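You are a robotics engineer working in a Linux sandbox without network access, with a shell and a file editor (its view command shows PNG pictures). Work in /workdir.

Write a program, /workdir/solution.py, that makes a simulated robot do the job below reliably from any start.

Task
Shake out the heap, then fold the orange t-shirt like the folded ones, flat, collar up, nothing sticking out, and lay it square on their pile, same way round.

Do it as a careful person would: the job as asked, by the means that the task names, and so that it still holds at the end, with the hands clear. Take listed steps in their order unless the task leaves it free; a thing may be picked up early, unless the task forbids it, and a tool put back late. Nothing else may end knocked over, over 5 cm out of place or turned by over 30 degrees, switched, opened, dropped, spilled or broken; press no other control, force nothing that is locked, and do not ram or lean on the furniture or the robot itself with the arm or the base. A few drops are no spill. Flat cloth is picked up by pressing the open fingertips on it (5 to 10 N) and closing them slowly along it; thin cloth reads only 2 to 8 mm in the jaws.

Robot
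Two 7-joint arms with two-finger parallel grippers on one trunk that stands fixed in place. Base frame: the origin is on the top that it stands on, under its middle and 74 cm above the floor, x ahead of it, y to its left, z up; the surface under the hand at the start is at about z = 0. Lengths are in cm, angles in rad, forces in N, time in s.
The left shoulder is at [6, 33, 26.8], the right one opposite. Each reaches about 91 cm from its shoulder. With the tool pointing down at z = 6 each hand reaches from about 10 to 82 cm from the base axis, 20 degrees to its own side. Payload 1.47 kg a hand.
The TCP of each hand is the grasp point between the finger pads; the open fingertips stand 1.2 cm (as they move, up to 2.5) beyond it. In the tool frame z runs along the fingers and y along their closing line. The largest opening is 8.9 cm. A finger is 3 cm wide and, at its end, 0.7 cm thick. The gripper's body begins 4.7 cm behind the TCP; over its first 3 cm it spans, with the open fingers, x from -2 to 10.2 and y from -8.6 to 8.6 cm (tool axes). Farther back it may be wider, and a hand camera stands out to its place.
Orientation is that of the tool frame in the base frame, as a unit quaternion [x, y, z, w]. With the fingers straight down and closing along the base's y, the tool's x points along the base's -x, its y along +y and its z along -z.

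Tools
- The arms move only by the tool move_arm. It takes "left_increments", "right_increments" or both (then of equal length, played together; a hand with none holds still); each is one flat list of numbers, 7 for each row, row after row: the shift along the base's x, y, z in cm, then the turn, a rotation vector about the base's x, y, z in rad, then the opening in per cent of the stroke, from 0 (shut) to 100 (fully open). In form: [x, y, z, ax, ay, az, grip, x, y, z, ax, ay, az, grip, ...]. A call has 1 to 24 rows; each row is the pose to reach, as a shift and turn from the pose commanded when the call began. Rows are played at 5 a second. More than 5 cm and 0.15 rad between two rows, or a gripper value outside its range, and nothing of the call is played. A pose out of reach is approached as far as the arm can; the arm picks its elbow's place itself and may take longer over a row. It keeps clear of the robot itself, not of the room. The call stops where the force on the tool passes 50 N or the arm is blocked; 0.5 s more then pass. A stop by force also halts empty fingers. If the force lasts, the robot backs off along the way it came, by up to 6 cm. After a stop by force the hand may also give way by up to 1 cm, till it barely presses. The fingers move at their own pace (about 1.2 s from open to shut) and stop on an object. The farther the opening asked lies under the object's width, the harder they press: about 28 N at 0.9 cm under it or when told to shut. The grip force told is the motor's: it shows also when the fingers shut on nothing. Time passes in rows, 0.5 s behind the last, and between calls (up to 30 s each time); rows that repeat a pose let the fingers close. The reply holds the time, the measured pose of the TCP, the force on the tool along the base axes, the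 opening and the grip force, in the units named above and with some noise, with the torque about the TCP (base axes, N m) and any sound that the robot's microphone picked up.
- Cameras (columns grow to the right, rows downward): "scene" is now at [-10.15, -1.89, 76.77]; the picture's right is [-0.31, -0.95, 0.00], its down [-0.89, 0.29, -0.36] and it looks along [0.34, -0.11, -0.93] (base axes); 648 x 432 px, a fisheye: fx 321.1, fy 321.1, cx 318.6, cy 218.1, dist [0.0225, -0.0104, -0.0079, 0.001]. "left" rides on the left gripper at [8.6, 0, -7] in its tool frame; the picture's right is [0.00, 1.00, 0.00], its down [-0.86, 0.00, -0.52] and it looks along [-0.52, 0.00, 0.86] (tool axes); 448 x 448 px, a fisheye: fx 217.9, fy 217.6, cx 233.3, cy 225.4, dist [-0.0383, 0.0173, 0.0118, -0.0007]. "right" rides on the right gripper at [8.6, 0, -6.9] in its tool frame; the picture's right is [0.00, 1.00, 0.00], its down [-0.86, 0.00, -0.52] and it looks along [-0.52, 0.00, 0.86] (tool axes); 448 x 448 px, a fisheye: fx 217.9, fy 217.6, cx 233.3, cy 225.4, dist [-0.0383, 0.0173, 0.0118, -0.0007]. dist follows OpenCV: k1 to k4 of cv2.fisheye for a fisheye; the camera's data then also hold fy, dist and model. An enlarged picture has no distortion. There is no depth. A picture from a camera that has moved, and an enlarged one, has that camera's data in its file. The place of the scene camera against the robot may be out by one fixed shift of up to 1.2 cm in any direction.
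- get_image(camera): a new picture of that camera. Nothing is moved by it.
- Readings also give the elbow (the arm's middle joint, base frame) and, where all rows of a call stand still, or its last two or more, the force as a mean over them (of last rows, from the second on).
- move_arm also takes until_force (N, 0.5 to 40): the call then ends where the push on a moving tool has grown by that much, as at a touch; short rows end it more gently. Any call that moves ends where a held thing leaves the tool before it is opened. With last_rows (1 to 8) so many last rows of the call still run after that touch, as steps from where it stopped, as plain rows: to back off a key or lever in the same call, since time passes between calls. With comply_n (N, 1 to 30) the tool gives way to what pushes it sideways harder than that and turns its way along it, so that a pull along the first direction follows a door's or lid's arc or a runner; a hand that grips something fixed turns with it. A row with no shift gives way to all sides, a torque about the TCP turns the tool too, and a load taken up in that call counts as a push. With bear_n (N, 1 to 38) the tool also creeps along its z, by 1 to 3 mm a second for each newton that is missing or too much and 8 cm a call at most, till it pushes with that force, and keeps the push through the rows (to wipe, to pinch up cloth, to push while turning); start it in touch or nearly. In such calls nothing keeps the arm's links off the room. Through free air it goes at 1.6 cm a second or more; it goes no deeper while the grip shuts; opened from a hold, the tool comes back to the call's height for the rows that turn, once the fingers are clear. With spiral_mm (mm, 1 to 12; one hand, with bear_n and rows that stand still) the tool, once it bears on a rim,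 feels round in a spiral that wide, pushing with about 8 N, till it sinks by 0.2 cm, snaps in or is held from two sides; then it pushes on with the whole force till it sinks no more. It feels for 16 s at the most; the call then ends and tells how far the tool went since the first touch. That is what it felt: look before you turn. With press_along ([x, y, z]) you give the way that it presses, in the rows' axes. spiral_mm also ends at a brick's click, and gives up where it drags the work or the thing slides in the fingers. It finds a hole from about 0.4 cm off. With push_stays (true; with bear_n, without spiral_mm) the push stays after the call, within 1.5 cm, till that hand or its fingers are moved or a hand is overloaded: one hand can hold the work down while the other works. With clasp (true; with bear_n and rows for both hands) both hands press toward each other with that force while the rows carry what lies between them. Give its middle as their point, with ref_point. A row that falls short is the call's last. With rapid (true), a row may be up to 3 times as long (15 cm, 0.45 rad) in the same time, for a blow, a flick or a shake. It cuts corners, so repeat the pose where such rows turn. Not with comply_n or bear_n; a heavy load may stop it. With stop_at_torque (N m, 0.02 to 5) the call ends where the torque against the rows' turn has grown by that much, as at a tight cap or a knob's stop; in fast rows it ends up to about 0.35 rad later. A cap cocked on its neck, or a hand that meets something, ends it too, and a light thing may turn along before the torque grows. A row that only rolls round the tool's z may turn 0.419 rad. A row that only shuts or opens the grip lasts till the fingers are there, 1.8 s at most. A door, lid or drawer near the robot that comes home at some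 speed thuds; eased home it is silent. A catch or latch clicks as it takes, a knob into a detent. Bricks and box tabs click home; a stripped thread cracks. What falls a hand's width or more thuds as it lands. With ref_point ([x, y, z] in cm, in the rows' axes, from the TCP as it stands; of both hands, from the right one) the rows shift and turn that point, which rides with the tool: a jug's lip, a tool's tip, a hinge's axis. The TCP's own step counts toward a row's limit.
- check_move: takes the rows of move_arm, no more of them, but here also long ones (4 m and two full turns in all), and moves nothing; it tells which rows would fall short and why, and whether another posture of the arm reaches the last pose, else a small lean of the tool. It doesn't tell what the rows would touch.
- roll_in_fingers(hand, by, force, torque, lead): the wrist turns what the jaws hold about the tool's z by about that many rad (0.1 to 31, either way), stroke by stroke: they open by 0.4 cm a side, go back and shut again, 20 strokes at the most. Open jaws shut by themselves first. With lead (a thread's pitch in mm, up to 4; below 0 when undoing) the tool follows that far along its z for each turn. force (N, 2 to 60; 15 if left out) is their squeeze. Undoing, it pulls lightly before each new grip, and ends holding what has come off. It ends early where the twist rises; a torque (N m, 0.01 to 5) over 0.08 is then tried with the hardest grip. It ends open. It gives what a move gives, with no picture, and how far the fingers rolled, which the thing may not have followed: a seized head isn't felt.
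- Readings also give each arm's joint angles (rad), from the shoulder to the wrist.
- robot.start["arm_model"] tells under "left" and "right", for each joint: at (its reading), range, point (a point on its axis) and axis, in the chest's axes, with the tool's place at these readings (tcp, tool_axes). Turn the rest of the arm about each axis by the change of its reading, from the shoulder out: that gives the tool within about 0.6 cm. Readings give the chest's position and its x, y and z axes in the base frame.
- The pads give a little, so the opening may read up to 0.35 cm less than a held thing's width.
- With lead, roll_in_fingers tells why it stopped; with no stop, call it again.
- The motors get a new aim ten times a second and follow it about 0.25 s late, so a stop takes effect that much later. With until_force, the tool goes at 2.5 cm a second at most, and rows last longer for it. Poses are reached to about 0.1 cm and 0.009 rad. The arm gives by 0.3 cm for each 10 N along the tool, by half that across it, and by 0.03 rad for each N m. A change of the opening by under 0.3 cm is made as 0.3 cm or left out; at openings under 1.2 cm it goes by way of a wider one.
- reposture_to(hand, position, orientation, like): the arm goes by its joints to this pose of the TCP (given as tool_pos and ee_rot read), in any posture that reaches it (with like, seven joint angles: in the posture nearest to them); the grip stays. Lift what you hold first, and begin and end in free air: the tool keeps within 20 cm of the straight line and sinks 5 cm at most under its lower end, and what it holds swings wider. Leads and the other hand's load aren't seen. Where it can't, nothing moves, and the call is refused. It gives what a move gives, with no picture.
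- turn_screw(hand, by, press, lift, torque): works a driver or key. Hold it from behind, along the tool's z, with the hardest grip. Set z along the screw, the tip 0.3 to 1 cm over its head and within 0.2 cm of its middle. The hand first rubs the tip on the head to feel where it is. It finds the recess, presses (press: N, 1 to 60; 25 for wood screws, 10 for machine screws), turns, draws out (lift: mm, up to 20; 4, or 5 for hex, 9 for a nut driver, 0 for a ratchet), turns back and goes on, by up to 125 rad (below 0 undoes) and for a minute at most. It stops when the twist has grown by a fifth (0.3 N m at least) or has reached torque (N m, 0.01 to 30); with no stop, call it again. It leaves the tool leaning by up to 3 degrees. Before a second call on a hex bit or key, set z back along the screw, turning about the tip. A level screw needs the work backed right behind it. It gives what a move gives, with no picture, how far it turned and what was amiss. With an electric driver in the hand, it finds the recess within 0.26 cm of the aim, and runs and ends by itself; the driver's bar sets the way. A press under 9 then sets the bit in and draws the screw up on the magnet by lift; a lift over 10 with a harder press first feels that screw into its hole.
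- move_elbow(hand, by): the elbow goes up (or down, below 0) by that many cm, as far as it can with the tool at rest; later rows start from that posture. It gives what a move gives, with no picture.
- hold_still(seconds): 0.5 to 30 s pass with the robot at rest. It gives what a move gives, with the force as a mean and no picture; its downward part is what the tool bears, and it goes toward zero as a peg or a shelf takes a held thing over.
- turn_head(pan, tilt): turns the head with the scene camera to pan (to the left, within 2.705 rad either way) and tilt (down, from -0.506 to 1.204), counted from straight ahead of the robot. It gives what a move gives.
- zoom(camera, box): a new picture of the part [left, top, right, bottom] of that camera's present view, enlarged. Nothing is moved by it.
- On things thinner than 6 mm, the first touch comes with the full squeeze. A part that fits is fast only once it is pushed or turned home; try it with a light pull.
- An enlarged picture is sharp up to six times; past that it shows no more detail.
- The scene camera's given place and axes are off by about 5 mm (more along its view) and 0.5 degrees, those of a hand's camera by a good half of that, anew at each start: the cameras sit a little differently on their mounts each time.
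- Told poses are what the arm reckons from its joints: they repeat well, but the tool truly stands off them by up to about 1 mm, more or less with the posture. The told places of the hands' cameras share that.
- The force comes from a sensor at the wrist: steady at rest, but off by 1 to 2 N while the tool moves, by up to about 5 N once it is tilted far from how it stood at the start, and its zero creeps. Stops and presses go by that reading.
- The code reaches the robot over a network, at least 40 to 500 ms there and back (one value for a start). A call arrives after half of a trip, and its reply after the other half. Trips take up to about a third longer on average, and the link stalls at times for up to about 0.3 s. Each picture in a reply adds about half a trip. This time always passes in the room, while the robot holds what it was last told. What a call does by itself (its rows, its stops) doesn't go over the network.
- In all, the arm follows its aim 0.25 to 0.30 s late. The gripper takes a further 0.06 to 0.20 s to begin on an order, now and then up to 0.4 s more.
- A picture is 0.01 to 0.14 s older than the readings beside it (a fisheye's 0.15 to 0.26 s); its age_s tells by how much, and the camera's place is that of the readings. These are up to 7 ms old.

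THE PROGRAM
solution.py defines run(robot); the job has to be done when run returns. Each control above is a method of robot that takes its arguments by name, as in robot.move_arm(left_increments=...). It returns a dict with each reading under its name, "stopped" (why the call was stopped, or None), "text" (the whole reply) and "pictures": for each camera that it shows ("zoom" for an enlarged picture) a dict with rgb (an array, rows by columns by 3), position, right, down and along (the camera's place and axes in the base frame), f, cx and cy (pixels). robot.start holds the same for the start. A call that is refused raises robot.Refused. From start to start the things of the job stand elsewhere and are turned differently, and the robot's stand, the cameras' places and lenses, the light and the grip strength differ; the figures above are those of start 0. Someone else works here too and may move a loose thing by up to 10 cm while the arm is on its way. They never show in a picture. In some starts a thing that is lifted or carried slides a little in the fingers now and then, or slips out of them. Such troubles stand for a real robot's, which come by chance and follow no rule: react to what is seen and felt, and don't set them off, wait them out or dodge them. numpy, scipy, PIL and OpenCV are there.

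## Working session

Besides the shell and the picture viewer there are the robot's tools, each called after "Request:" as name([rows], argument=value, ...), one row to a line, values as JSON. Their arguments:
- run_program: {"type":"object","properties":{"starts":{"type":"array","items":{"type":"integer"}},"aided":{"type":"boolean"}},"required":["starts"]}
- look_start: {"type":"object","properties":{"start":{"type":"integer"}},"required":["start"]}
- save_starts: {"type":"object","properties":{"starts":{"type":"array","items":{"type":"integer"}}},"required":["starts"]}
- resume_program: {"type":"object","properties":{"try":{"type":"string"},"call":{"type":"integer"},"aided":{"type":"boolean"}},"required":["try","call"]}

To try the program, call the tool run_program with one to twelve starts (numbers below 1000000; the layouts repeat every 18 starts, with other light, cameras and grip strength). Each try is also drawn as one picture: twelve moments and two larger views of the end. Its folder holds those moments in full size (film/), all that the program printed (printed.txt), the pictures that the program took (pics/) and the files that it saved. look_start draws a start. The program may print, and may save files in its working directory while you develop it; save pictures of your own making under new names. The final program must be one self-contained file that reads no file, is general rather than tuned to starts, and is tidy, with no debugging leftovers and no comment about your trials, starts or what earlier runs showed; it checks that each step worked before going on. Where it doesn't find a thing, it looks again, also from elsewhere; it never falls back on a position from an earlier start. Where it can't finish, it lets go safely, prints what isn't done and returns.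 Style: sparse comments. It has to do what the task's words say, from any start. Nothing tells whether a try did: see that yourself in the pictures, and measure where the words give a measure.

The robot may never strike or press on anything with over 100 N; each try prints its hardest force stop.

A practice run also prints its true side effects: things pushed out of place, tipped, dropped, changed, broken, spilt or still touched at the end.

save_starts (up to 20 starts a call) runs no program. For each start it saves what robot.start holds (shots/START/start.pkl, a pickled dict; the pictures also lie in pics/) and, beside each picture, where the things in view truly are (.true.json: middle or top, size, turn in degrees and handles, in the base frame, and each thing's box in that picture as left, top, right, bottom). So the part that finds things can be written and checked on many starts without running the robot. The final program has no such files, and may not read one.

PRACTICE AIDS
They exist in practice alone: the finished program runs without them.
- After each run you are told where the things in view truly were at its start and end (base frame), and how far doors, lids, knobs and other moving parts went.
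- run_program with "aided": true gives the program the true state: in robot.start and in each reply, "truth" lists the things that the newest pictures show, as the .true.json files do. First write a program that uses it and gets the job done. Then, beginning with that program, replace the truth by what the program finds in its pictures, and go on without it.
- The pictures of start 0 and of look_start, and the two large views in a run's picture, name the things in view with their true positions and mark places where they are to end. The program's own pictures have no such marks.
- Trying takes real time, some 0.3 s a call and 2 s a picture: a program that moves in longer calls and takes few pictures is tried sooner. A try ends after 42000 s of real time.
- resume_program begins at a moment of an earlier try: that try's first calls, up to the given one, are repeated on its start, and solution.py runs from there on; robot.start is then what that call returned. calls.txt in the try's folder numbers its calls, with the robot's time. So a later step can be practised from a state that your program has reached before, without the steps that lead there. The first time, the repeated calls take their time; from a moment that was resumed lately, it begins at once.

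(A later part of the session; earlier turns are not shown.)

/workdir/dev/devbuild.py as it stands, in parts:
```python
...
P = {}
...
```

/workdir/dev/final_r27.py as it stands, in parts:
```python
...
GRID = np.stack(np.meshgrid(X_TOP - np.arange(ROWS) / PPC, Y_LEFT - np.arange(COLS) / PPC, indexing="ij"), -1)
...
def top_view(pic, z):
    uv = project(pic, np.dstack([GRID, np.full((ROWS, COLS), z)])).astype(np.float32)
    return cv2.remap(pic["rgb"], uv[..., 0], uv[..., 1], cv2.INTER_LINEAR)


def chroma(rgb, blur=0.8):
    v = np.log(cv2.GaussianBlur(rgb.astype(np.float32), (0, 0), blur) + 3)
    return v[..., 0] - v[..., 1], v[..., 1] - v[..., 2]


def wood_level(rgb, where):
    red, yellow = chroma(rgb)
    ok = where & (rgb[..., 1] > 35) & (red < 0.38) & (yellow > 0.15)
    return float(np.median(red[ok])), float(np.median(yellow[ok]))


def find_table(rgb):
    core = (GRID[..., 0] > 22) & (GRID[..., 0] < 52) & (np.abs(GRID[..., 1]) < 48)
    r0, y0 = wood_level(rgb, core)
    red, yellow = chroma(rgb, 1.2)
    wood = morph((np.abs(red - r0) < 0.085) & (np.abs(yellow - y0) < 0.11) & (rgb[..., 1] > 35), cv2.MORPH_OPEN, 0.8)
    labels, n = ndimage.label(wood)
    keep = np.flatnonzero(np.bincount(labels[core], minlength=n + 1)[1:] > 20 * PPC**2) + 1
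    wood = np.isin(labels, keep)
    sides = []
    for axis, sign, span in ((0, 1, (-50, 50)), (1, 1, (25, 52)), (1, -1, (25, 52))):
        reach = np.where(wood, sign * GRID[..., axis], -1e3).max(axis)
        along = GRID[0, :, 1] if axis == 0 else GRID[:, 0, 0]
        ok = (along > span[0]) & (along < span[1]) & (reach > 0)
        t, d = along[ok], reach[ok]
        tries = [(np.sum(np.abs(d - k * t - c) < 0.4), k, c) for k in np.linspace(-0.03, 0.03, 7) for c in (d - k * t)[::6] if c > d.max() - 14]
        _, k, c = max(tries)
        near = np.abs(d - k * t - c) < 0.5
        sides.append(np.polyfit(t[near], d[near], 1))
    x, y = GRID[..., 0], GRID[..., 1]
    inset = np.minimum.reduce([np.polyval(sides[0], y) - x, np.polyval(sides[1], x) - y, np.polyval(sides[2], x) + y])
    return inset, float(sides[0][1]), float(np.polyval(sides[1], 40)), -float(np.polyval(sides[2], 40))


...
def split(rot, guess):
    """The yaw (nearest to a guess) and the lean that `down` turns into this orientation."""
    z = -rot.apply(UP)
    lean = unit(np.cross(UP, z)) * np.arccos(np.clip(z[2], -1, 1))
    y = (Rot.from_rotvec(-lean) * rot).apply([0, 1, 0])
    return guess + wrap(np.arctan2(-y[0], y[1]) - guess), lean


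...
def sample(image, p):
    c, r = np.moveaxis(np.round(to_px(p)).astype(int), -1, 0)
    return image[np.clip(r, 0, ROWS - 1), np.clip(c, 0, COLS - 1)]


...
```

Request:
run_program(starts=[415,418,420,422,423,424,426,427,428,429,430,431], aided=false)

```text
start 415: the program ran to its end; ended at 239 s after 119 calls; force stops 0; side effects: none; picture: runs/027_start415/film.png
truly, at the start (base frame, cm): orange t-shirt middle [35.2, -22.9, 3.5], its own corners (two of the hem, then the upper outer ends) [[43.3, -23.4, 0.2], [35.4, -25.4, 0.2], [33.5, -13.2, 0.1], [41.2, -30.3, 0.4]], the middle of its top edge [27.3, -17.4, 0.1], 17% lying open; folded orange t-shirt middle [42.8, 39.5, 3.1], turned 87.0 degrees; folded orange t-shirt middle [42.0, 40.6, 1.0], turned 84.0 degrees
truly, at the end (base frame, cm): orange t-shirt middle [43.8, 39.5, 5.4], its own corners (two of the hem, then the upper outer ends) [[30.9, 34.5, 4.7], [33.0, 43.8, 6.2], [38.9, 43.9, 5.5], [44.4, 36.0, 5.5]], the middle of its top edge [32.6, 37.5, 5.1], 27% lying open; folded orange t-shirt middle [42.8, 39.5, 3.1], turned 87.0 degrees; folded orange t-shirt middle [42.0, 40.6, 1.0], turned 84.0 degrees
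The shirt lies folded on its pile.

start 418: the program ran to its end; ended at 771 s after 314 calls; force stops 0; side effects: none; picture: runs/027_start418/film.png
truly, at the start (base frame, cm): orange t-shirt middle [30.2, -17.9, 3.5], its own corners (two of the hem, then the upper outer ends) [[38.3, -18.4, 0.2], [30.4, -20.3, 0.2], [28.5, -8.2, 0.1], [36.2, -25.3, 0.4]], the middle of its top edge [22.3, -12.4, 0.1], 17% lying open; folded orange t-shirt middle [37.2, 43.6, 3.1], turned 89.0 degrees; folded orange t-shirt middle [36.3, 44.5, 1.0], turned 86.0 degrees
truly, at the end (base frame, cm): orange t-shirt middle [36.0, 44.1, 5.5], its own corners (two of the hem, then the upper outer ends) [[25.8, 39.9, 4.4], [26.4, 47.9, 4.9], [33.6, 51.6, 5.0], [34.2, 41.7, 5.3]], the middle of its top edge [25.5, 46.6, 4.3], 28% lying open; folded orange t-shirt middle [35.0, 43.7, 3.1], turned 91.0 degrees; folded orange t-shirt middle [36.2, 44.5, 1.0], turned 86.0 degrees
The shirt lies folded on its pile.

start 420: the program ran to its end; ended at 305 s after 160 calls; force stops 0; side effects: none; picture: runs/027_start420/film.png
truly, at the start (base frame, cm): orange t-shirt middle [40.2, -32.9, 3.5], its own corners (two of the hem, then the upper outer ends) [[48.3, -33.4, 0.2], [40.4, -35.4, 0.2], [38.5, -23.2, 0.1], [46.2, -40.3, 0.4]], the middle of its top edge [32.3, -27.4, 0.1], 17% lying open; folded orange t-shirt middle [46.7, 29.0, 3.1], turned 93.0 degrees; folded orange t-shirt middle [45.6, 29.6, 1.0], turned 90.0 degrees
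truly, at the end (base frame, cm): orange t-shirt middle [47.9, 30.0, 5.4], its own corners (two of the hem, then the upper outer ends) [[34.7, 25.2, 5.4], [37.0, 32.6, 5.6], [42.9, 33.8, 5.1], [54.6, 23.6, 5.3]], the middle of its top edge [38.0, 29.0, 5.8], 28% lying open; folded orange t-shirt middle [46.7, 29.0, 3.1], turned 93.0 degrees; folded orange t-shirt middle [45.6, 29.6, 1.0], turned 90.0 degrees
The shirt lies folded on its pile.

start 422: the program ran to its end; ended at 138 s after 65 calls; force stops 0; side effects: none; picture: runs/027_start422/film.png
truly, at the start (base frame, cm): orange t-shirt middle [32.5, -5.9, 0.2], its own corners (two of the hem, then the upper outer ends) [[59.8, 10.3, 0.2], [57.0, -26.1, 0.3], [17.8, -32.4, 0.3], [21.9, 22.4, 0.3]], the middle of its top edge [10.2, -4.3, 0.2], 100% lying open; folded orange t-shirt middle [42.0, 38.6, 3.1], turned 90.0 degrees; folded orange t-shirt middle [41.1, 39.5, 1.0], turned 87.0 degrees
truly, at the end (base frame, cm): orange t-shirt middle [42.5, 39.5, 5.4], its own corners (two of the hem, then the upper outer ends) [[31.5, 35.1, 5.5], [31.3, 42.3, 5.7], [38.1, 42.9, 5.7], [40.8, 44.6, 5.7]], the middle of its top edge [31.2, 39.7, 4.6], 27% lying open; folded orange t-shirt middle [42.0, 38.6, 3.1], turned 90.0 degrees; folded orange t-shirt middle [41.1, 39.5, 1.0], turned 87.0 degrees
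The shirt lies folded on its pile.

start 423: the program ran to its end; ended at 154 s after 65 calls; force stops 0; side effects: none; picture: runs/027_start423/film.png
truly, at the start (base frame, cm): orange t-shirt middle [36.0, -4.8, 0.2], its own corners (two of the hem, then the upper outer ends) [[63.0, 11.9, 0.2], [60.9, -24.5, 0.3], [21.7, -31.4, 0.3], [24.9, 23.4, 0.3]], the middle of its top edge [13.6, -3.5, 0.2], 100% lying open; folded orange t-shirt middle [46.0, 38.7, 3.1], turned 73.0 degrees; folded orange t-shirt middle [45.3, 39.8, 1.0], turned 71.0 degrees
truly, at the end (base frame, cm): orange t-shirt middle [46.6, 38.9, 5.4], its own corners (two of the hem, then the upper outer ends) [[34.9, 39.3, 4.4], [37.2, 44.3, 5.0], [45.7, 45.8, 5.1], [47.3, 43.4, 5.9]], the middle of its top edge [36.2, 42.9, 4.3], 26% lying open; folded orange t-shirt middle [45.9, 38.7, 3.1], turned 73.0 degrees; folded orange t-shirt middle [45.2, 39.8, 1.0], turned 71.0 degrees
The shirt lies folded on its pile.

start 424: the program ran to its end; ended at 18 s after 19 calls; force stops 0; side effects: none; picture: runs/027_start424/film.png
truly, at the start (base frame, cm): orange t-shirt middle [36.8, -26.2, 3.5], its own corners (two of the hem, then the upper outer ends) [[28.7, -25.6, 0.2], [36.6, -23.7, 0.2], [38.4, -35.8, 0.1], [30.8, -18.8, 0.4]], the middle of its top edge [44.7, -31.6, 0.1], 16% lying open; folded orange t-shirt middle [39.2, 34.9, 3.1], turned 87.0 degrees; folded orange t-shirt middle [38.3, 36.0, 1.0], turned 85.0 degrees
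truly, at the end (base frame, cm): orange t-shirt middle [36.8, -26.2, 3.5], its own corners (two of the hem, then the upper outer ends) [[28.7, -25.6, 0.2], [36.6, -23.7, 0.2], [38.4, -35.8, 0.1], [30.8, -18.8, 0.4]], the middle of its top edge [44.7, -31.6, 0.1], 16% lying open; folded orange t-shirt middle [39.2, 34.9, 3.1], turned 87.0 degrees; folded orange t-shirt middle [38.3, 36.0, 1.0], turned 85.0 degrees
Not done: the shirt is not neatly folded on its pile (the pile is nowhere to be seen).

start 426: the program ran to its end; ended at 162 s after 67 calls; force stops 0; side effects: none; picture: runs/027_start426/film.png
truly, at the start (base frame, cm): orange t-shirt middle [36.5, -2.5, 0.2], its own corners (two of the hem, then the upper outer ends) [[61.8, 16.6, 0.2], [63.1, -19.9, 0.3], [24.8, -30.4, 0.3], [22.9, 24.4, 0.3]], the middle of its top edge [14.1, -3.3, 0.2], 100% lying open; folded orange t-shirt middle [46.7, 37.0, 3.1], turned 89.0 degrees; folded orange t-shirt middle [45.7, 37.9, 1.0], turned 87.0 degrees
truly, at the end (base frame, cm): orange t-shirt middle [47.3, 37.1, 5.3], its own corners (two of the hem, then the upper outer ends) [[36.1, 33.0, 5.6], [36.5, 41.9, 5.1], [43.7, 41.1, 5.1], [45.1, 42.0, 5.8]], the middle of its top edge [35.6, 36.6, 4.5], 27% lying open; folded orange t-shirt middle [46.7, 37.0, 3.1], turned 89.0 degrees; folded orange t-shirt middle [45.7, 37.9, 1.0], turned 87.0 degrees
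The shirt lies folded on its pile.

start 427: the program ran to its end; ended at 140 s after 67 calls; force stops 0; side effects: none; picture: runs/027_start427/film.png
truly, at the start (base frame, cm): orange t-shirt middle [35.8, -4.7, 0.2], its own corners (two of the hem, then the upper outer ends) [[62.8, 12.0, 0.2], [60.6, -24.5, 0.3], [21.4, -31.3, 0.3], [24.8, 23.5, 0.3]], the middle of its top edge [13.4, -3.3, 0.2], 100% lying open; folded orange t-shirt middle [46.6, 39.8, 3.1], turned 83.0 degrees; folded orange t-shirt middle [45.8, 41.3, 1.0], turned 80.0 degrees
truly, at the end (base frame, cm): orange t-shirt middle [46.8, 38.6, 5.3], its own corners (two of the hem, then the upper outer ends) [[34.3, 36.5, 5.1], [36.7, 44.8, 5.0], [43.6, 40.7, 4.7], [45.4, 43.8, 5.8]], the middle of its top edge [35.4, 39.7, 4.4], 27% lying open; folded orange t-shirt middle [46.6, 39.8, 3.1], turned 83.0 degrees; folded orange t-shirt middle [45.8, 41.3, 1.0], turned 80.0 degrees
The shirt lies folded on its pile.

start 428: the program ran to its end; ended at 126 s after 65 calls; force stops 0; side effects: none; picture: runs/027_start428/film.png
truly, at the start (base frame, cm): orange t-shirt middle [34.5, -5.1, 0.2], its own corners (two of the hem, then the upper outer ends) [[57.9, 16.3, 0.2], [62.6, -19.9, 0.3], [25.4, -34.0, 0.3], [18.4, 20.5, 0.3]], the middle of its top edge [12.3, -8.0, 0.2], 100% lying open; folded orange t-shirt middle [44.8, 39.6, 3.1], turned 76.0 degrees; folded orange t-shirt middle [44.0, 40.9, 1.0], turned 73.0 degrees
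truly, at the end (base frame, cm): orange t-shirt middle [45.0, 39.5, 5.4], its own corners (two of the hem, then the upper outer ends) [[32.0, 38.3, 5.9], [35.9, 46.0, 5.2], [41.8, 40.8, 4.7], [45.5, 43.7, 5.6]], the middle of its top edge [33.8, 42.3, 4.3], 27% lying open; folded orange t-shirt middle [44.8, 39.6, 3.1], turned 76.0 degrees; folded orange t-shirt middle [44.0, 40.9, 1.0], turned 73.0 degrees
The shirt lies folded on its pile.

start 429: the program ran to its end; ended at 144 s after 68 calls; force stops 0; side effects: none; picture: runs/027_start429/film.png
truly, at the start (base frame, cm): orange t-shirt middle [35.4, -2.7, 0.2], its own corners (two of the hem, then the upper outer ends) [[61.3, 15.6, 0.2], [61.5, -20.8, 0.3], [22.8, -30.2, 0.3], [22.6, 24.7, 0.3]], the middle of its top edge [13.0, -2.8, 0.2], 100% lying open; folded orange t-shirt middle [47.0, 37.6, 3.1], turned 98.0 degrees; folded orange t-shirt middle [45.6, 37.6, 1.0], turned 95.0 degrees
truly, at the end (base frame, cm): orange t-shirt middle [47.6, 37.8, 5.4], its own corners (two of the hem, then the upper outer ends) [[37.1, 32.8, 5.3], [36.5, 39.2, 5.4], [44.5, 46.3, 5.2], [46.3, 42.7, 6.1]], the middle of its top edge [36.4, 36.4, 4.3], 26% lying open; folded orange t-shirt middle [46.9, 37.6, 3.1], turned 98.0 degrees; folded orange t-shirt middle [45.6, 37.6, 1.0], turned 95.0 degrees
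The shirt lies folded on its pile.

start 430: the program ran to its end; ended at 145 s after 66 calls; force stops 0; side effects: none; picture: runs/027_start430/film.png
truly, at the start (base frame, cm): orange t-shirt middle [30.7, -0.2, 0.2], its own corners (two of the hem, then the upper outer ends) [[59.2, 13.8, 0.2], [53.5, -22.2, 0.3], [13.9, -25.3, 0.3], [22.4, 28.9, 0.3]], the middle of its top edge [8.6, 3.3, 0.2], 100% lying open; folded orange t-shirt middle [42.9, 41.7, 3.1], turned 91.0 degrees; folded orange t-shirt middle [41.9, 42.4, 1.0], turned 89.0 degrees
truly, at the end (base frame, cm): orange t-shirt middle [44.1, 42.0, 5.5], its own corners (two of the hem, then the upper outer ends) [[31.4, 38.1, 5.4], [32.7, 44.9, 5.3], [43.0, 49.5, 5.0], [48.1, 32.5, 5.3]], the middle of its top edge [32.5, 40.8, 5.0], 26% lying open; folded orange t-shirt middle [42.9, 41.7, 3.1], turned 91.0 degrees; folded orange t-shirt middle [41.9, 42.4, 1.0], turned 89.0 degrees
The shirt lies folded on its pile.

start 431: the program ran to its end; ended at 150 s after 65 calls; force stops 0; side effects: none; picture: runs/027_start431/film.png
truly, at the start (base frame, cm): orange t-shirt middle [37.8, -8.9, 0.2], its own corners (two of the hem, then the upper outer ends) [[62.6, 10.9, 0.2], [64.8, -25.5, 0.3], [26.8, -37.0, 0.3], [23.5, 17.8, 0.3]], the middle of its top edge [15.4, -10.2, 0.2], 100% lying open; folded orange t-shirt middle [45.6, 33.0, 3.1], turned 93.0 degrees; folded orange t-shirt middle [44.5, 33.5, 1.0], turned 90.0 degrees
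truly, at the end (base frame, cm): orange t-shirt middle [45.7, 32.6, 5.3], its own corners (two of the hem, then the upper outer ends) [[33.9, 28.9, 5.6], [34.6, 35.9, 5.7], [42.0, 37.1, 5.2], [43.8, 37.8, 5.8]], the middle of its top edge [33.9, 32.4, 4.5], 27% lying open; folded orange t-shirt middle [45.6, 33.0, 3.1], turned 93.0 degrees; folded orange t-shirt middle [44.5, 33.5, 1.0], turned 90.0 degrees
The shirt lies folded on its pile.
```

```bash
cd /workdir; cat runs/027_start424/calls.txt; ls runs/027_start424/pics; for d in runs/027*; do echo $d; cat $d/printed.txt; done; python3 dev/fin3.py 27 415,418,420,422,423,426,427,428,429,430,431 480; cp pics/m.png pics/m27.png; python3 - <<'E'
import cv2,numpy as np,glob
fs=sorted(glob.glob('/workdir/runs/027_start424/pics/*.png'))[2:]
ims=[cv2.putText(cv2.resize(cv2.imread(f),(640,426)),f[-14:],(5,20),0,0.7,(255,255,0),2) for f in fs]
ims+=[ims[0]*0]*(-len(ims)%3)
cv2.imwrite('/workdir/pics/m2.png',np.vstack([np.hstack(ims[i:i+3]) for i in range(0,len(ims),3)]))
E
```

```text
1 3.0 s reposture_to
2 6.0 s reposture_to
3 7.2 s turn_head
4 7.3 s get_image
5 7.6 s zoom
6 9.1 s turn_head
7 9.2 s get_image
8 9.4 s zoom
9 11.0 s turn_head
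10 11.1 s get_image
11 11.4 s zoom
12 13.1 s turn_head
13 13.2 s get_image
14 13.5 s zoom
15 15.1 s turn_head
16 15.2 s get_image
17 15.4 s zoom
18 17.6 s move_arm
19 18.4 s move_arm
000_left.json
000_left.png
000_right.json
000_right.png
000_scene.json
000_scene.png
005_scene.json
005_scene.png
006_zoom.json
006_zoom.png
008_scene.json
008_scene.png
009_zoom.json
009_zoom.png
011_scene.json
011_scene.png
012_zoom.json
012_zoom.png
014_scene.json
014_scene.png
015_zoom.json
015_zoom.png
017_scene.json
017_scene.png
018_zoom.json
018_zoom.png
runs/027_start415
The shirt lies folded on its pile.
runs/027_start418
The shirt lies folded on its pile.
runs/027_start420
The shirt lies folded on its pile.
runs/027_start422
The shirt lies folded on its pile.
runs/027_start423
The shirt lies folded on its pile.
runs/027_start424
Not done: the shirt is not neatly folded on its pile (the pile is nowhere to be seen).
runs/027_start426
The shirt lies folded on its pile.
runs/027_start427
The shirt lies folded on its pile.
runs/027_start428
The shirt lies folded on its pile.
runs/027_start429
The shirt lies folded on its pile.
runs/027_start430
The shirt lies folded on its pile.
runs/027_start431
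The shirt lies folded on its pile.
```

View /workdir/pics/m27.png

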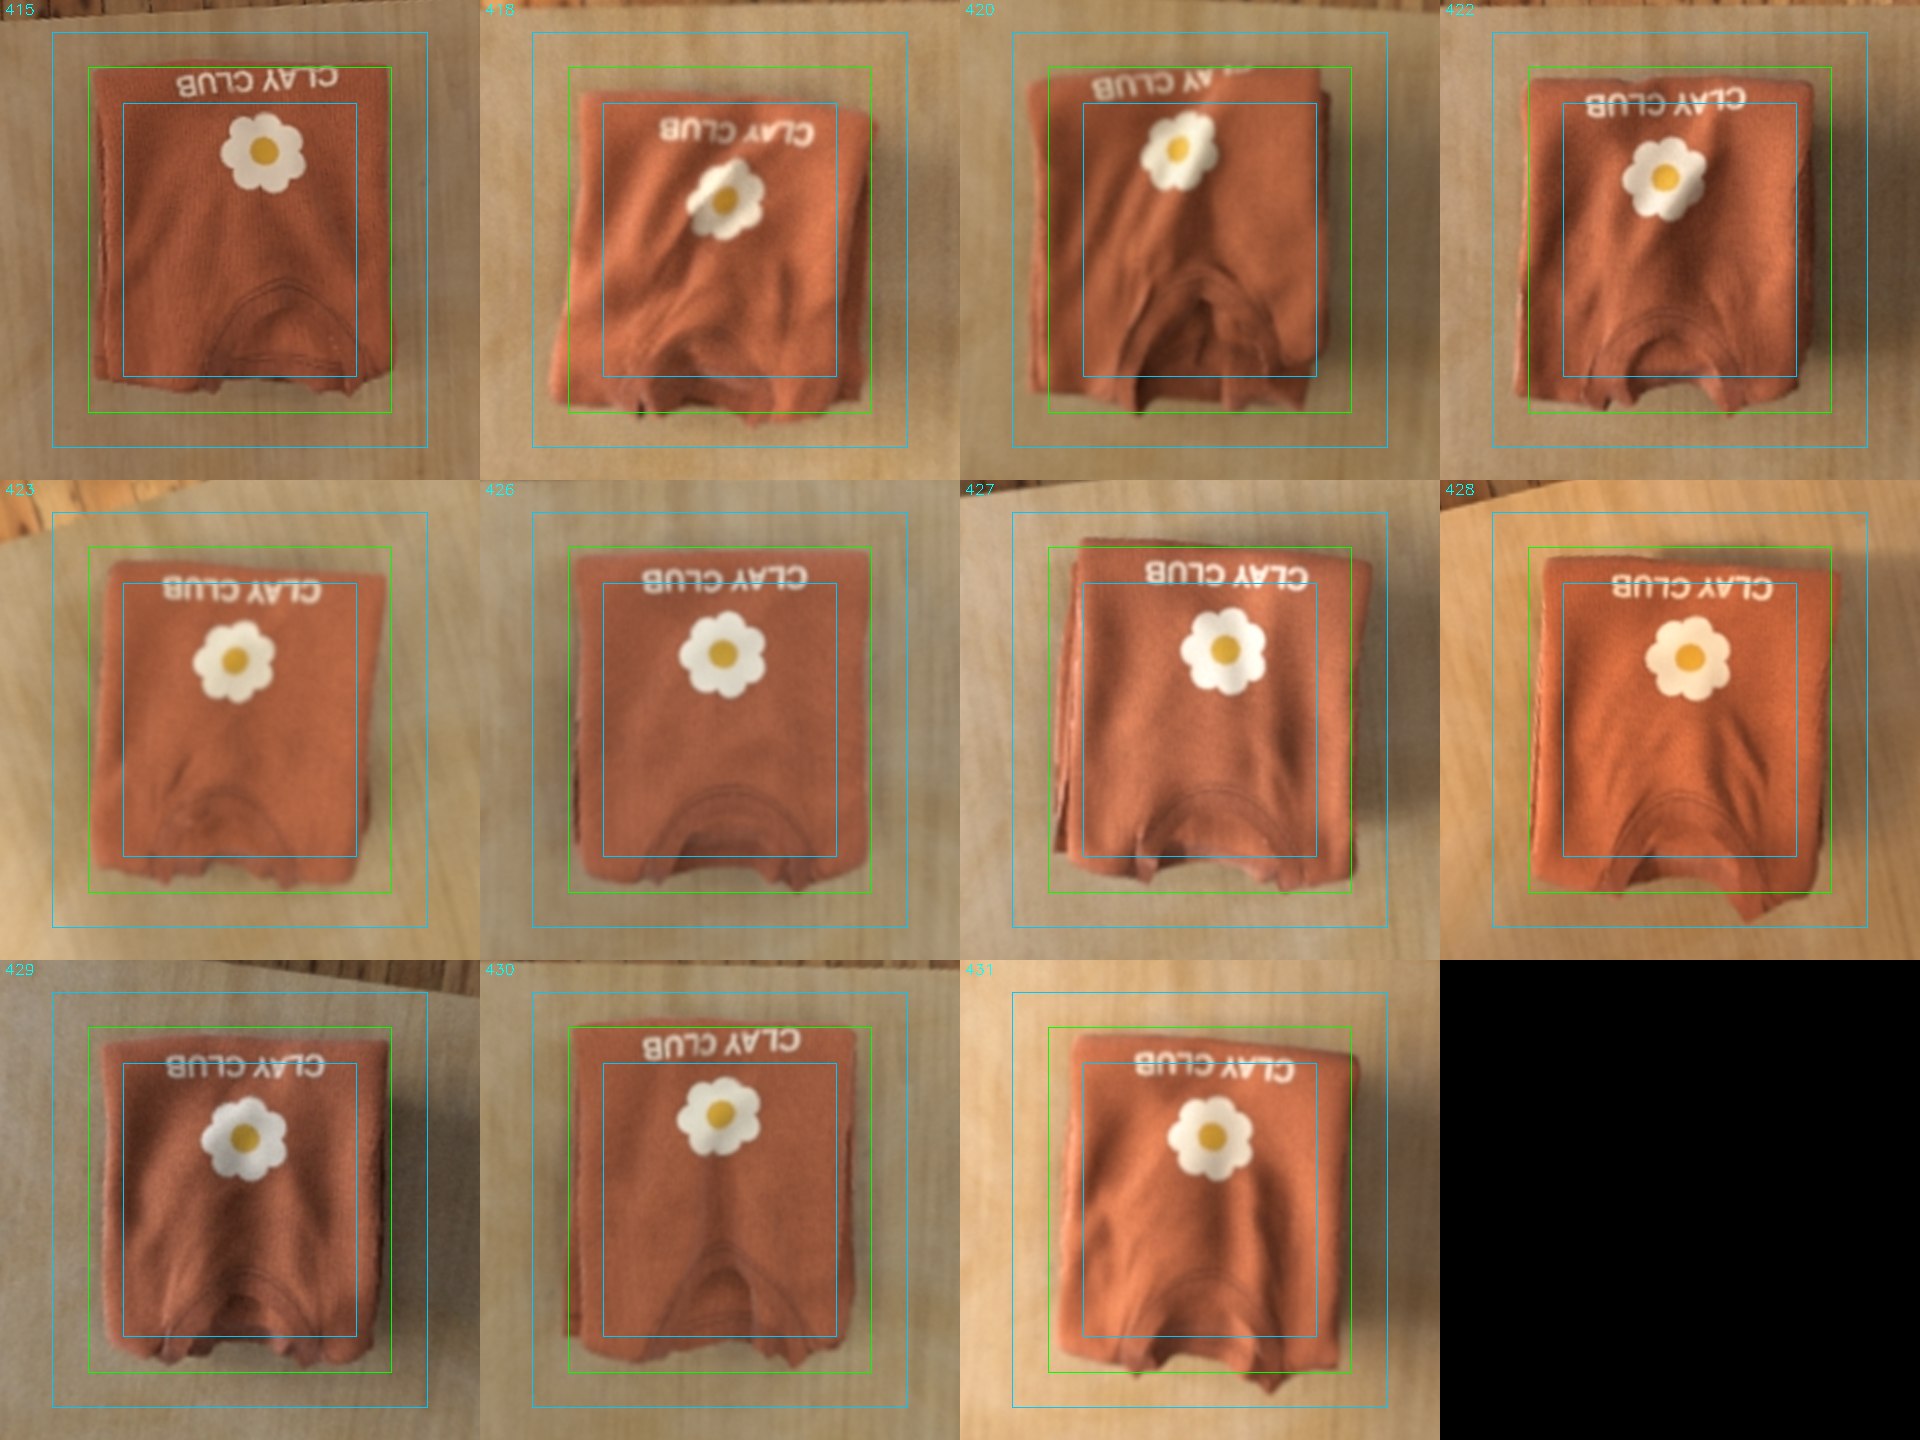

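View /workdir/pics/m2.png

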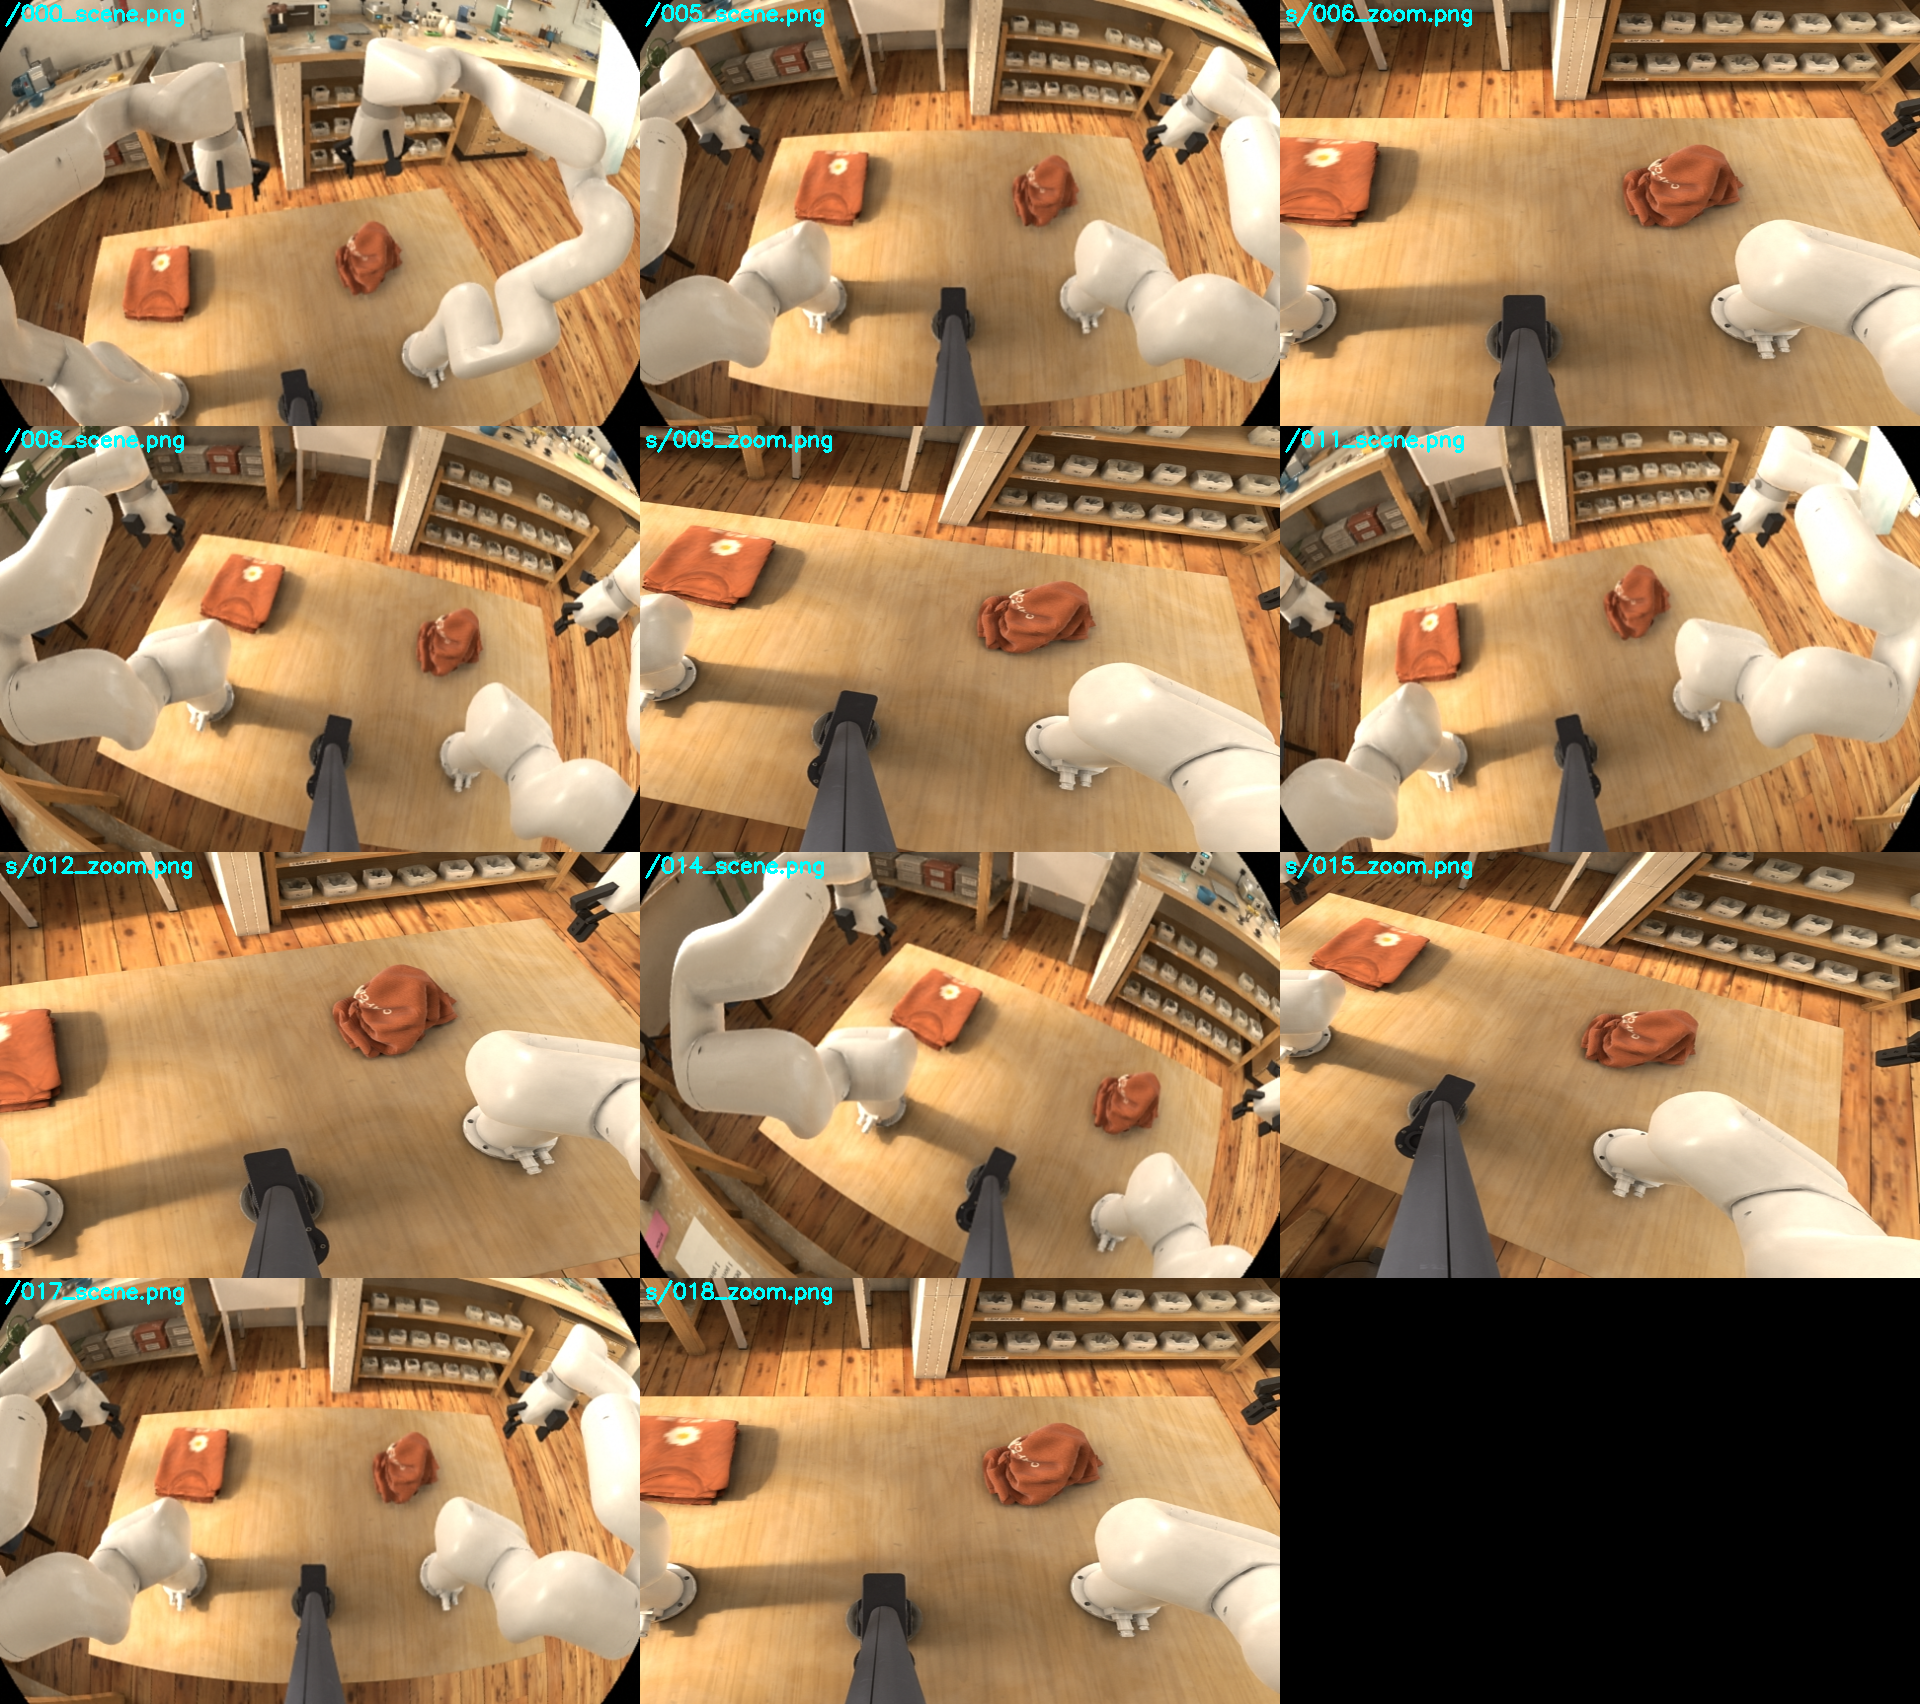

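```bash
cd /workdir; cat > dev/t24.py <<'E'
import sys,json,glob,cv2,numpy as np
sys.path.insert(0,'/workdir'); import solution as S
def load(f):
    p=json.load(open(f[:-4]+'.json')); p['rgb']=cv2.imread(f)[...,::-1].copy(); return p
p=load('/workdir/runs/027_start424/pics/005_scene.png')
rgb=S.top_view(p,0)
print(S.find_table(rgb)[1:])
core=(S.GRID[...,0]>22)&(S.GRID[...,0]<52)&(np.abs(S.GRID[...,1])<48)
r0,y0=S.wood_level(rgb,core); print(r0,y0)
red,yel=S.chroma(rgb,1.2)
wood=(np.abs(red-r0)<0.085)&(np.abs(yel-y0)<0.11)&(rgb[...,1]>35)
g=lambda a:np.dstack([np.clip(a,0,255).astype(np.uint8)]*3)
cv2.imwrite('/workdir/pics/m.png',np.vstack([np.hstack([rgb[...,::-1],g(wood*255)]),np.hstack([g(128+(red-r0)*600),g(128+(yel-y0)*600)])]))
for y in (60,50,40,20,0,-20,-40,-50): print(y,[ (round(float(S.sample(red,(x,y))-r0),2),round(float(S.sample(yel,(x,y))-y0),2)) for x in (25,40,54,68)])
E
python3 dev/t24.py; ls shots | wc -l
```

```text
(61.87707499163241, 26.133025725425647, -63.09227546478138)
0.2576885223388672 0.40392494201660156
60 [(-0.12, 0.0), (0.02, 0.07), (-0.16, -0.04), (0.18, 0.19)]
50 [(-0.23, -0.29), (0.02, 0.04), (-0.11, -0.01), (0.17, 0.16)]
40 [(-0.1, -0.19), (0.39, 0.09), (0.07, -0.06), (0.19, 0.16)]
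20 [(0.01, 0.05), (0.01, -0.01), (0.01, 0.06), (0.16, 0.24)]
0 [(-0.03, -0.01), (-0.01, -0.01), (0.0, 0.04), (0.15, 0.18)]
-20 [(-0.01, -0.05), (0.37, 0.01), (-0.0, 0.0), (0.21, 0.22)]
-40 [(-0.21, -0.28), (-0.05, -0.04), (-0.06, -0.06), (0.22, 0.2)]
-50 [(-0.17, -0.27), (-0.05, -0.04), (-0.03, -0.01), (0.13, 0.19)]
38
```

View /workdir/pics/m.png

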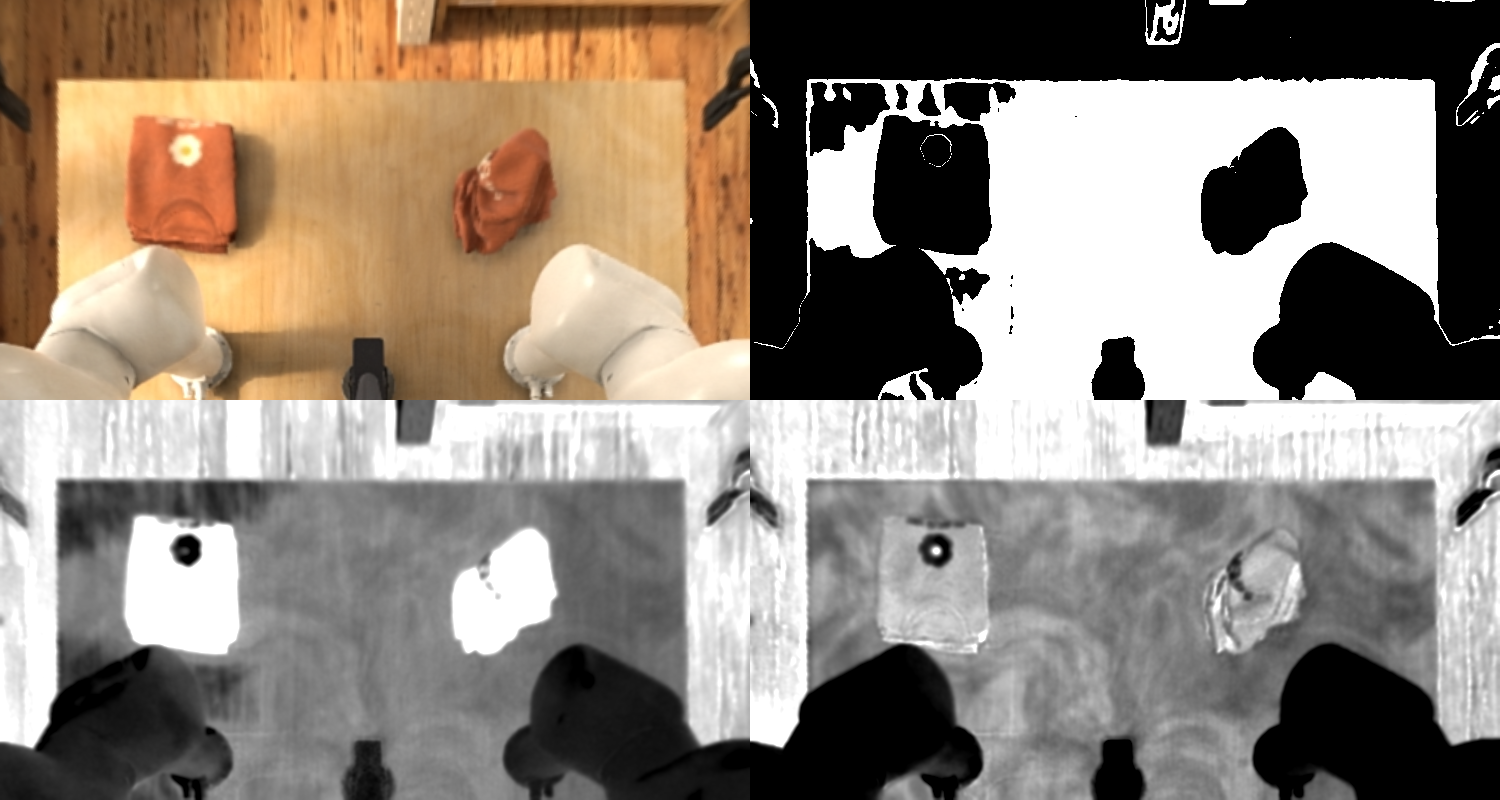

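```bash
cd /workdir; cat > dev/t25.py <<'E'
import sys,json,glob,cv2,numpy as np,inspect
sys.path.insert(0,'/workdir'); import solution as S
from multiprocessing import Pool
cv2.setNumThreads(1)
def load(f):
    p=json.load(open(f[:-4]+'.json')); p['rgb']=cv2.imread(f)[...,::-1].copy(); return p
src=inspect.getsource(S.find_table)
old="(np.abs(red - r0) < 0.085) & (np.abs(yellow - y0) < 0.11)"
V={'old':old,'A':"(np.abs(red - r0 + 0.075) < 0.16) & (np.abs(yellow - y0) < 0.11)",
 'B':"(np.abs(red - r0 + 0.075) < 0.16) & (yellow - y0 < 0.11) & (y0 - yellow < 0.11 + 0.12 * (rgb[..., 0] > 235))"}
F={}
for k,v in V.items():
    g=dict(vars(S)); exec(src.replace(old,v),g); F[k]=g['find_table']
def job(f):
    rgb=S.top_view(load(f),0); out={}
    sun=1+0.45*np.clip((S.GRID[...,1]-15)/10,0,1)[...,None]
    for n,im in (('1',rgb),('sun',np.clip(rgb*sun,0,255).astype(np.uint8)),('dark',(rgb*0.7).astype(np.uint8))):
        for k in F:
            try: out[n,k]=np.array(F[k](im)[1:])
            except Exception as e: out[n,k]=np.zeros(3)
    return f,out
fs={}
for f in sorted(glob.glob('/workdir/runs/*/pics/005_scene.png')):
    if int(f.split('/')[3][:3])>=13: fs[f.split('/')[3].split('start')[1]]=f
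with Pool(8) as P: R=P.map(job,list(fs.values()))
print(len(R))
for key in R[0][1]:
    bad=[(f.split('/')[3],o[key].round(1).tolist()) for f,o in R if np.abs(o[key]-o['1','A']).max()>0.7]
    print(key,len(bad),bad[:4])
w=np.array([o['1','A'] for f,o in R]); print((w[:,1]-w[:,2]).round(1).tolist())
E
time python3 dev/t25.py
```

```text
108
('1', 'old') 1 [('027_start424', [61.9, 26.1, -63.1])]
('1', 'A') 0 []
('1', 'B') 0 []
('sun', 'old') 22 [('013_start118', [61.6, 23.6, -64.6]), ('014_start209', [66.5, 68.0, -57.6]), ('014_start212', [67.2, 59.3, -57.9]), ('014_start213', [67.6, 43.0, -58.6])]
('sun', 'A') 4 [('018_start262', [61.5, 26.4, -62.6]), ('019_start308', [65.3, 59.5, -57.3]), ('020_start370', [61.2, 25.8, -62.4]), ('027_start424', [61.9, 26.1, -63.1])]
('sun', 'B') 2 [('018_start262', [61.5, 40.1, -62.6]), ('027_start424', [61.9, 40.2, -63.1])]
('dark', 'old') 1 [('027_start424', [61.9, 26.2, -63.1])]
('dark', 'A') 0 []
('dark', 'B') 0 []
[125.4, 125.0, 124.7, 125.6, 124.4, 124.2, 126.1, 126.0, 124.8, 124.1, 126.3, 125.6, 125.7, 123.2, 124.3, 124.6, 124.1, 124.3, 126.6, 124.0, 124.8, 125.6, 124.3, 123.9, 123.6, 127.7, 124.7, 124.3, 125.0, 125.1, 124.9, 124.1, 124.5, 124.6, 123.7, 126.4, 124.7, 125.8, 123.6, 125.4, 124.2, 125.6, 126.0, 124.6, 125.4, 124.5, 128.8, 124.3, 125.4, 124.3, 125.8, 123.6, 125.8, 126.0, 124.6, 125.7, 125.9, 125.2, 123.5, 124.7, 125.2, 126.0, 125.4, 124.5, 123.1, 123.4, 125.6, 124.7, 124.7, 124.9, 128.6, 123.9, 124.0, 126.1, 124.7, 124.4, 125.1, 124.3, 125.1, 124.3, 123.5, 124.6, 124.3, 126.8, 124.1, 125.1, 127.1, 126.8, 126.9, 125.9, 125.1, 127.1, 124.9, 124.2, 125.2, 125.0, 125.3, 124.6, 125.3, 124.3, 127.2, 125.7, 124.4, 124.9, 124.9, 127.7, 126.0, 126.3]
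real	0m20.340s
user	0m31.910s
sys	0m7.932s
```

```bash
cd /workdir; cat dev/sheet.py | head -20; ls runs/027_start418/pics/*zoom.png | wc -l; python3 dev/sheet.py 27 418:0:60
```

```text
"""sheet.py ROUND start first count [cols] : top views of a try's zoom pictures"""
import sys,json,glob,cv2,numpy as np
sys.path.insert(0,'/workdir'); import solution as S
def load(f):
    p=json.load(open(f[:-4]+'.json')); p['rgb']=cv2.imread(f)[...,::-1].copy(); return p
cells=[]
for spec in sys.argv[2].split(','):
    s,a,n=spec.split(':')
    d=glob.glob(f'/workdir/runs/{int(sys.argv[1]):03d}_*start{s}')[0]
    for f in sorted(glob.glob(d+'/pics/*zoom.png'))[int(a):][:int(n)]:
        im=S.top_view(load(f),0.4)[40:390,70:570,::-1].copy(); cv2.putText(im,s+' '+f.split('/')[-1][:3],(4,16),0,0.6,(255,255,0),2); cells.append(im)
n=4; cells+=[cells[0]*0]*(-len(cells)%n)
cv2.imwrite('/workdir/pics/m.png',np.vstack([np.hstack(cells[i:i+n]) for i in range(0,len(cells),n)]))
51
```

View /workdir/pics/m.png

```text
read_image /workdir/pics/m.png failed: ret.returncode=1, ret.stderr=b'convert: the picture is 2000x4550 pixels; each side may be at most 4096\n'
```

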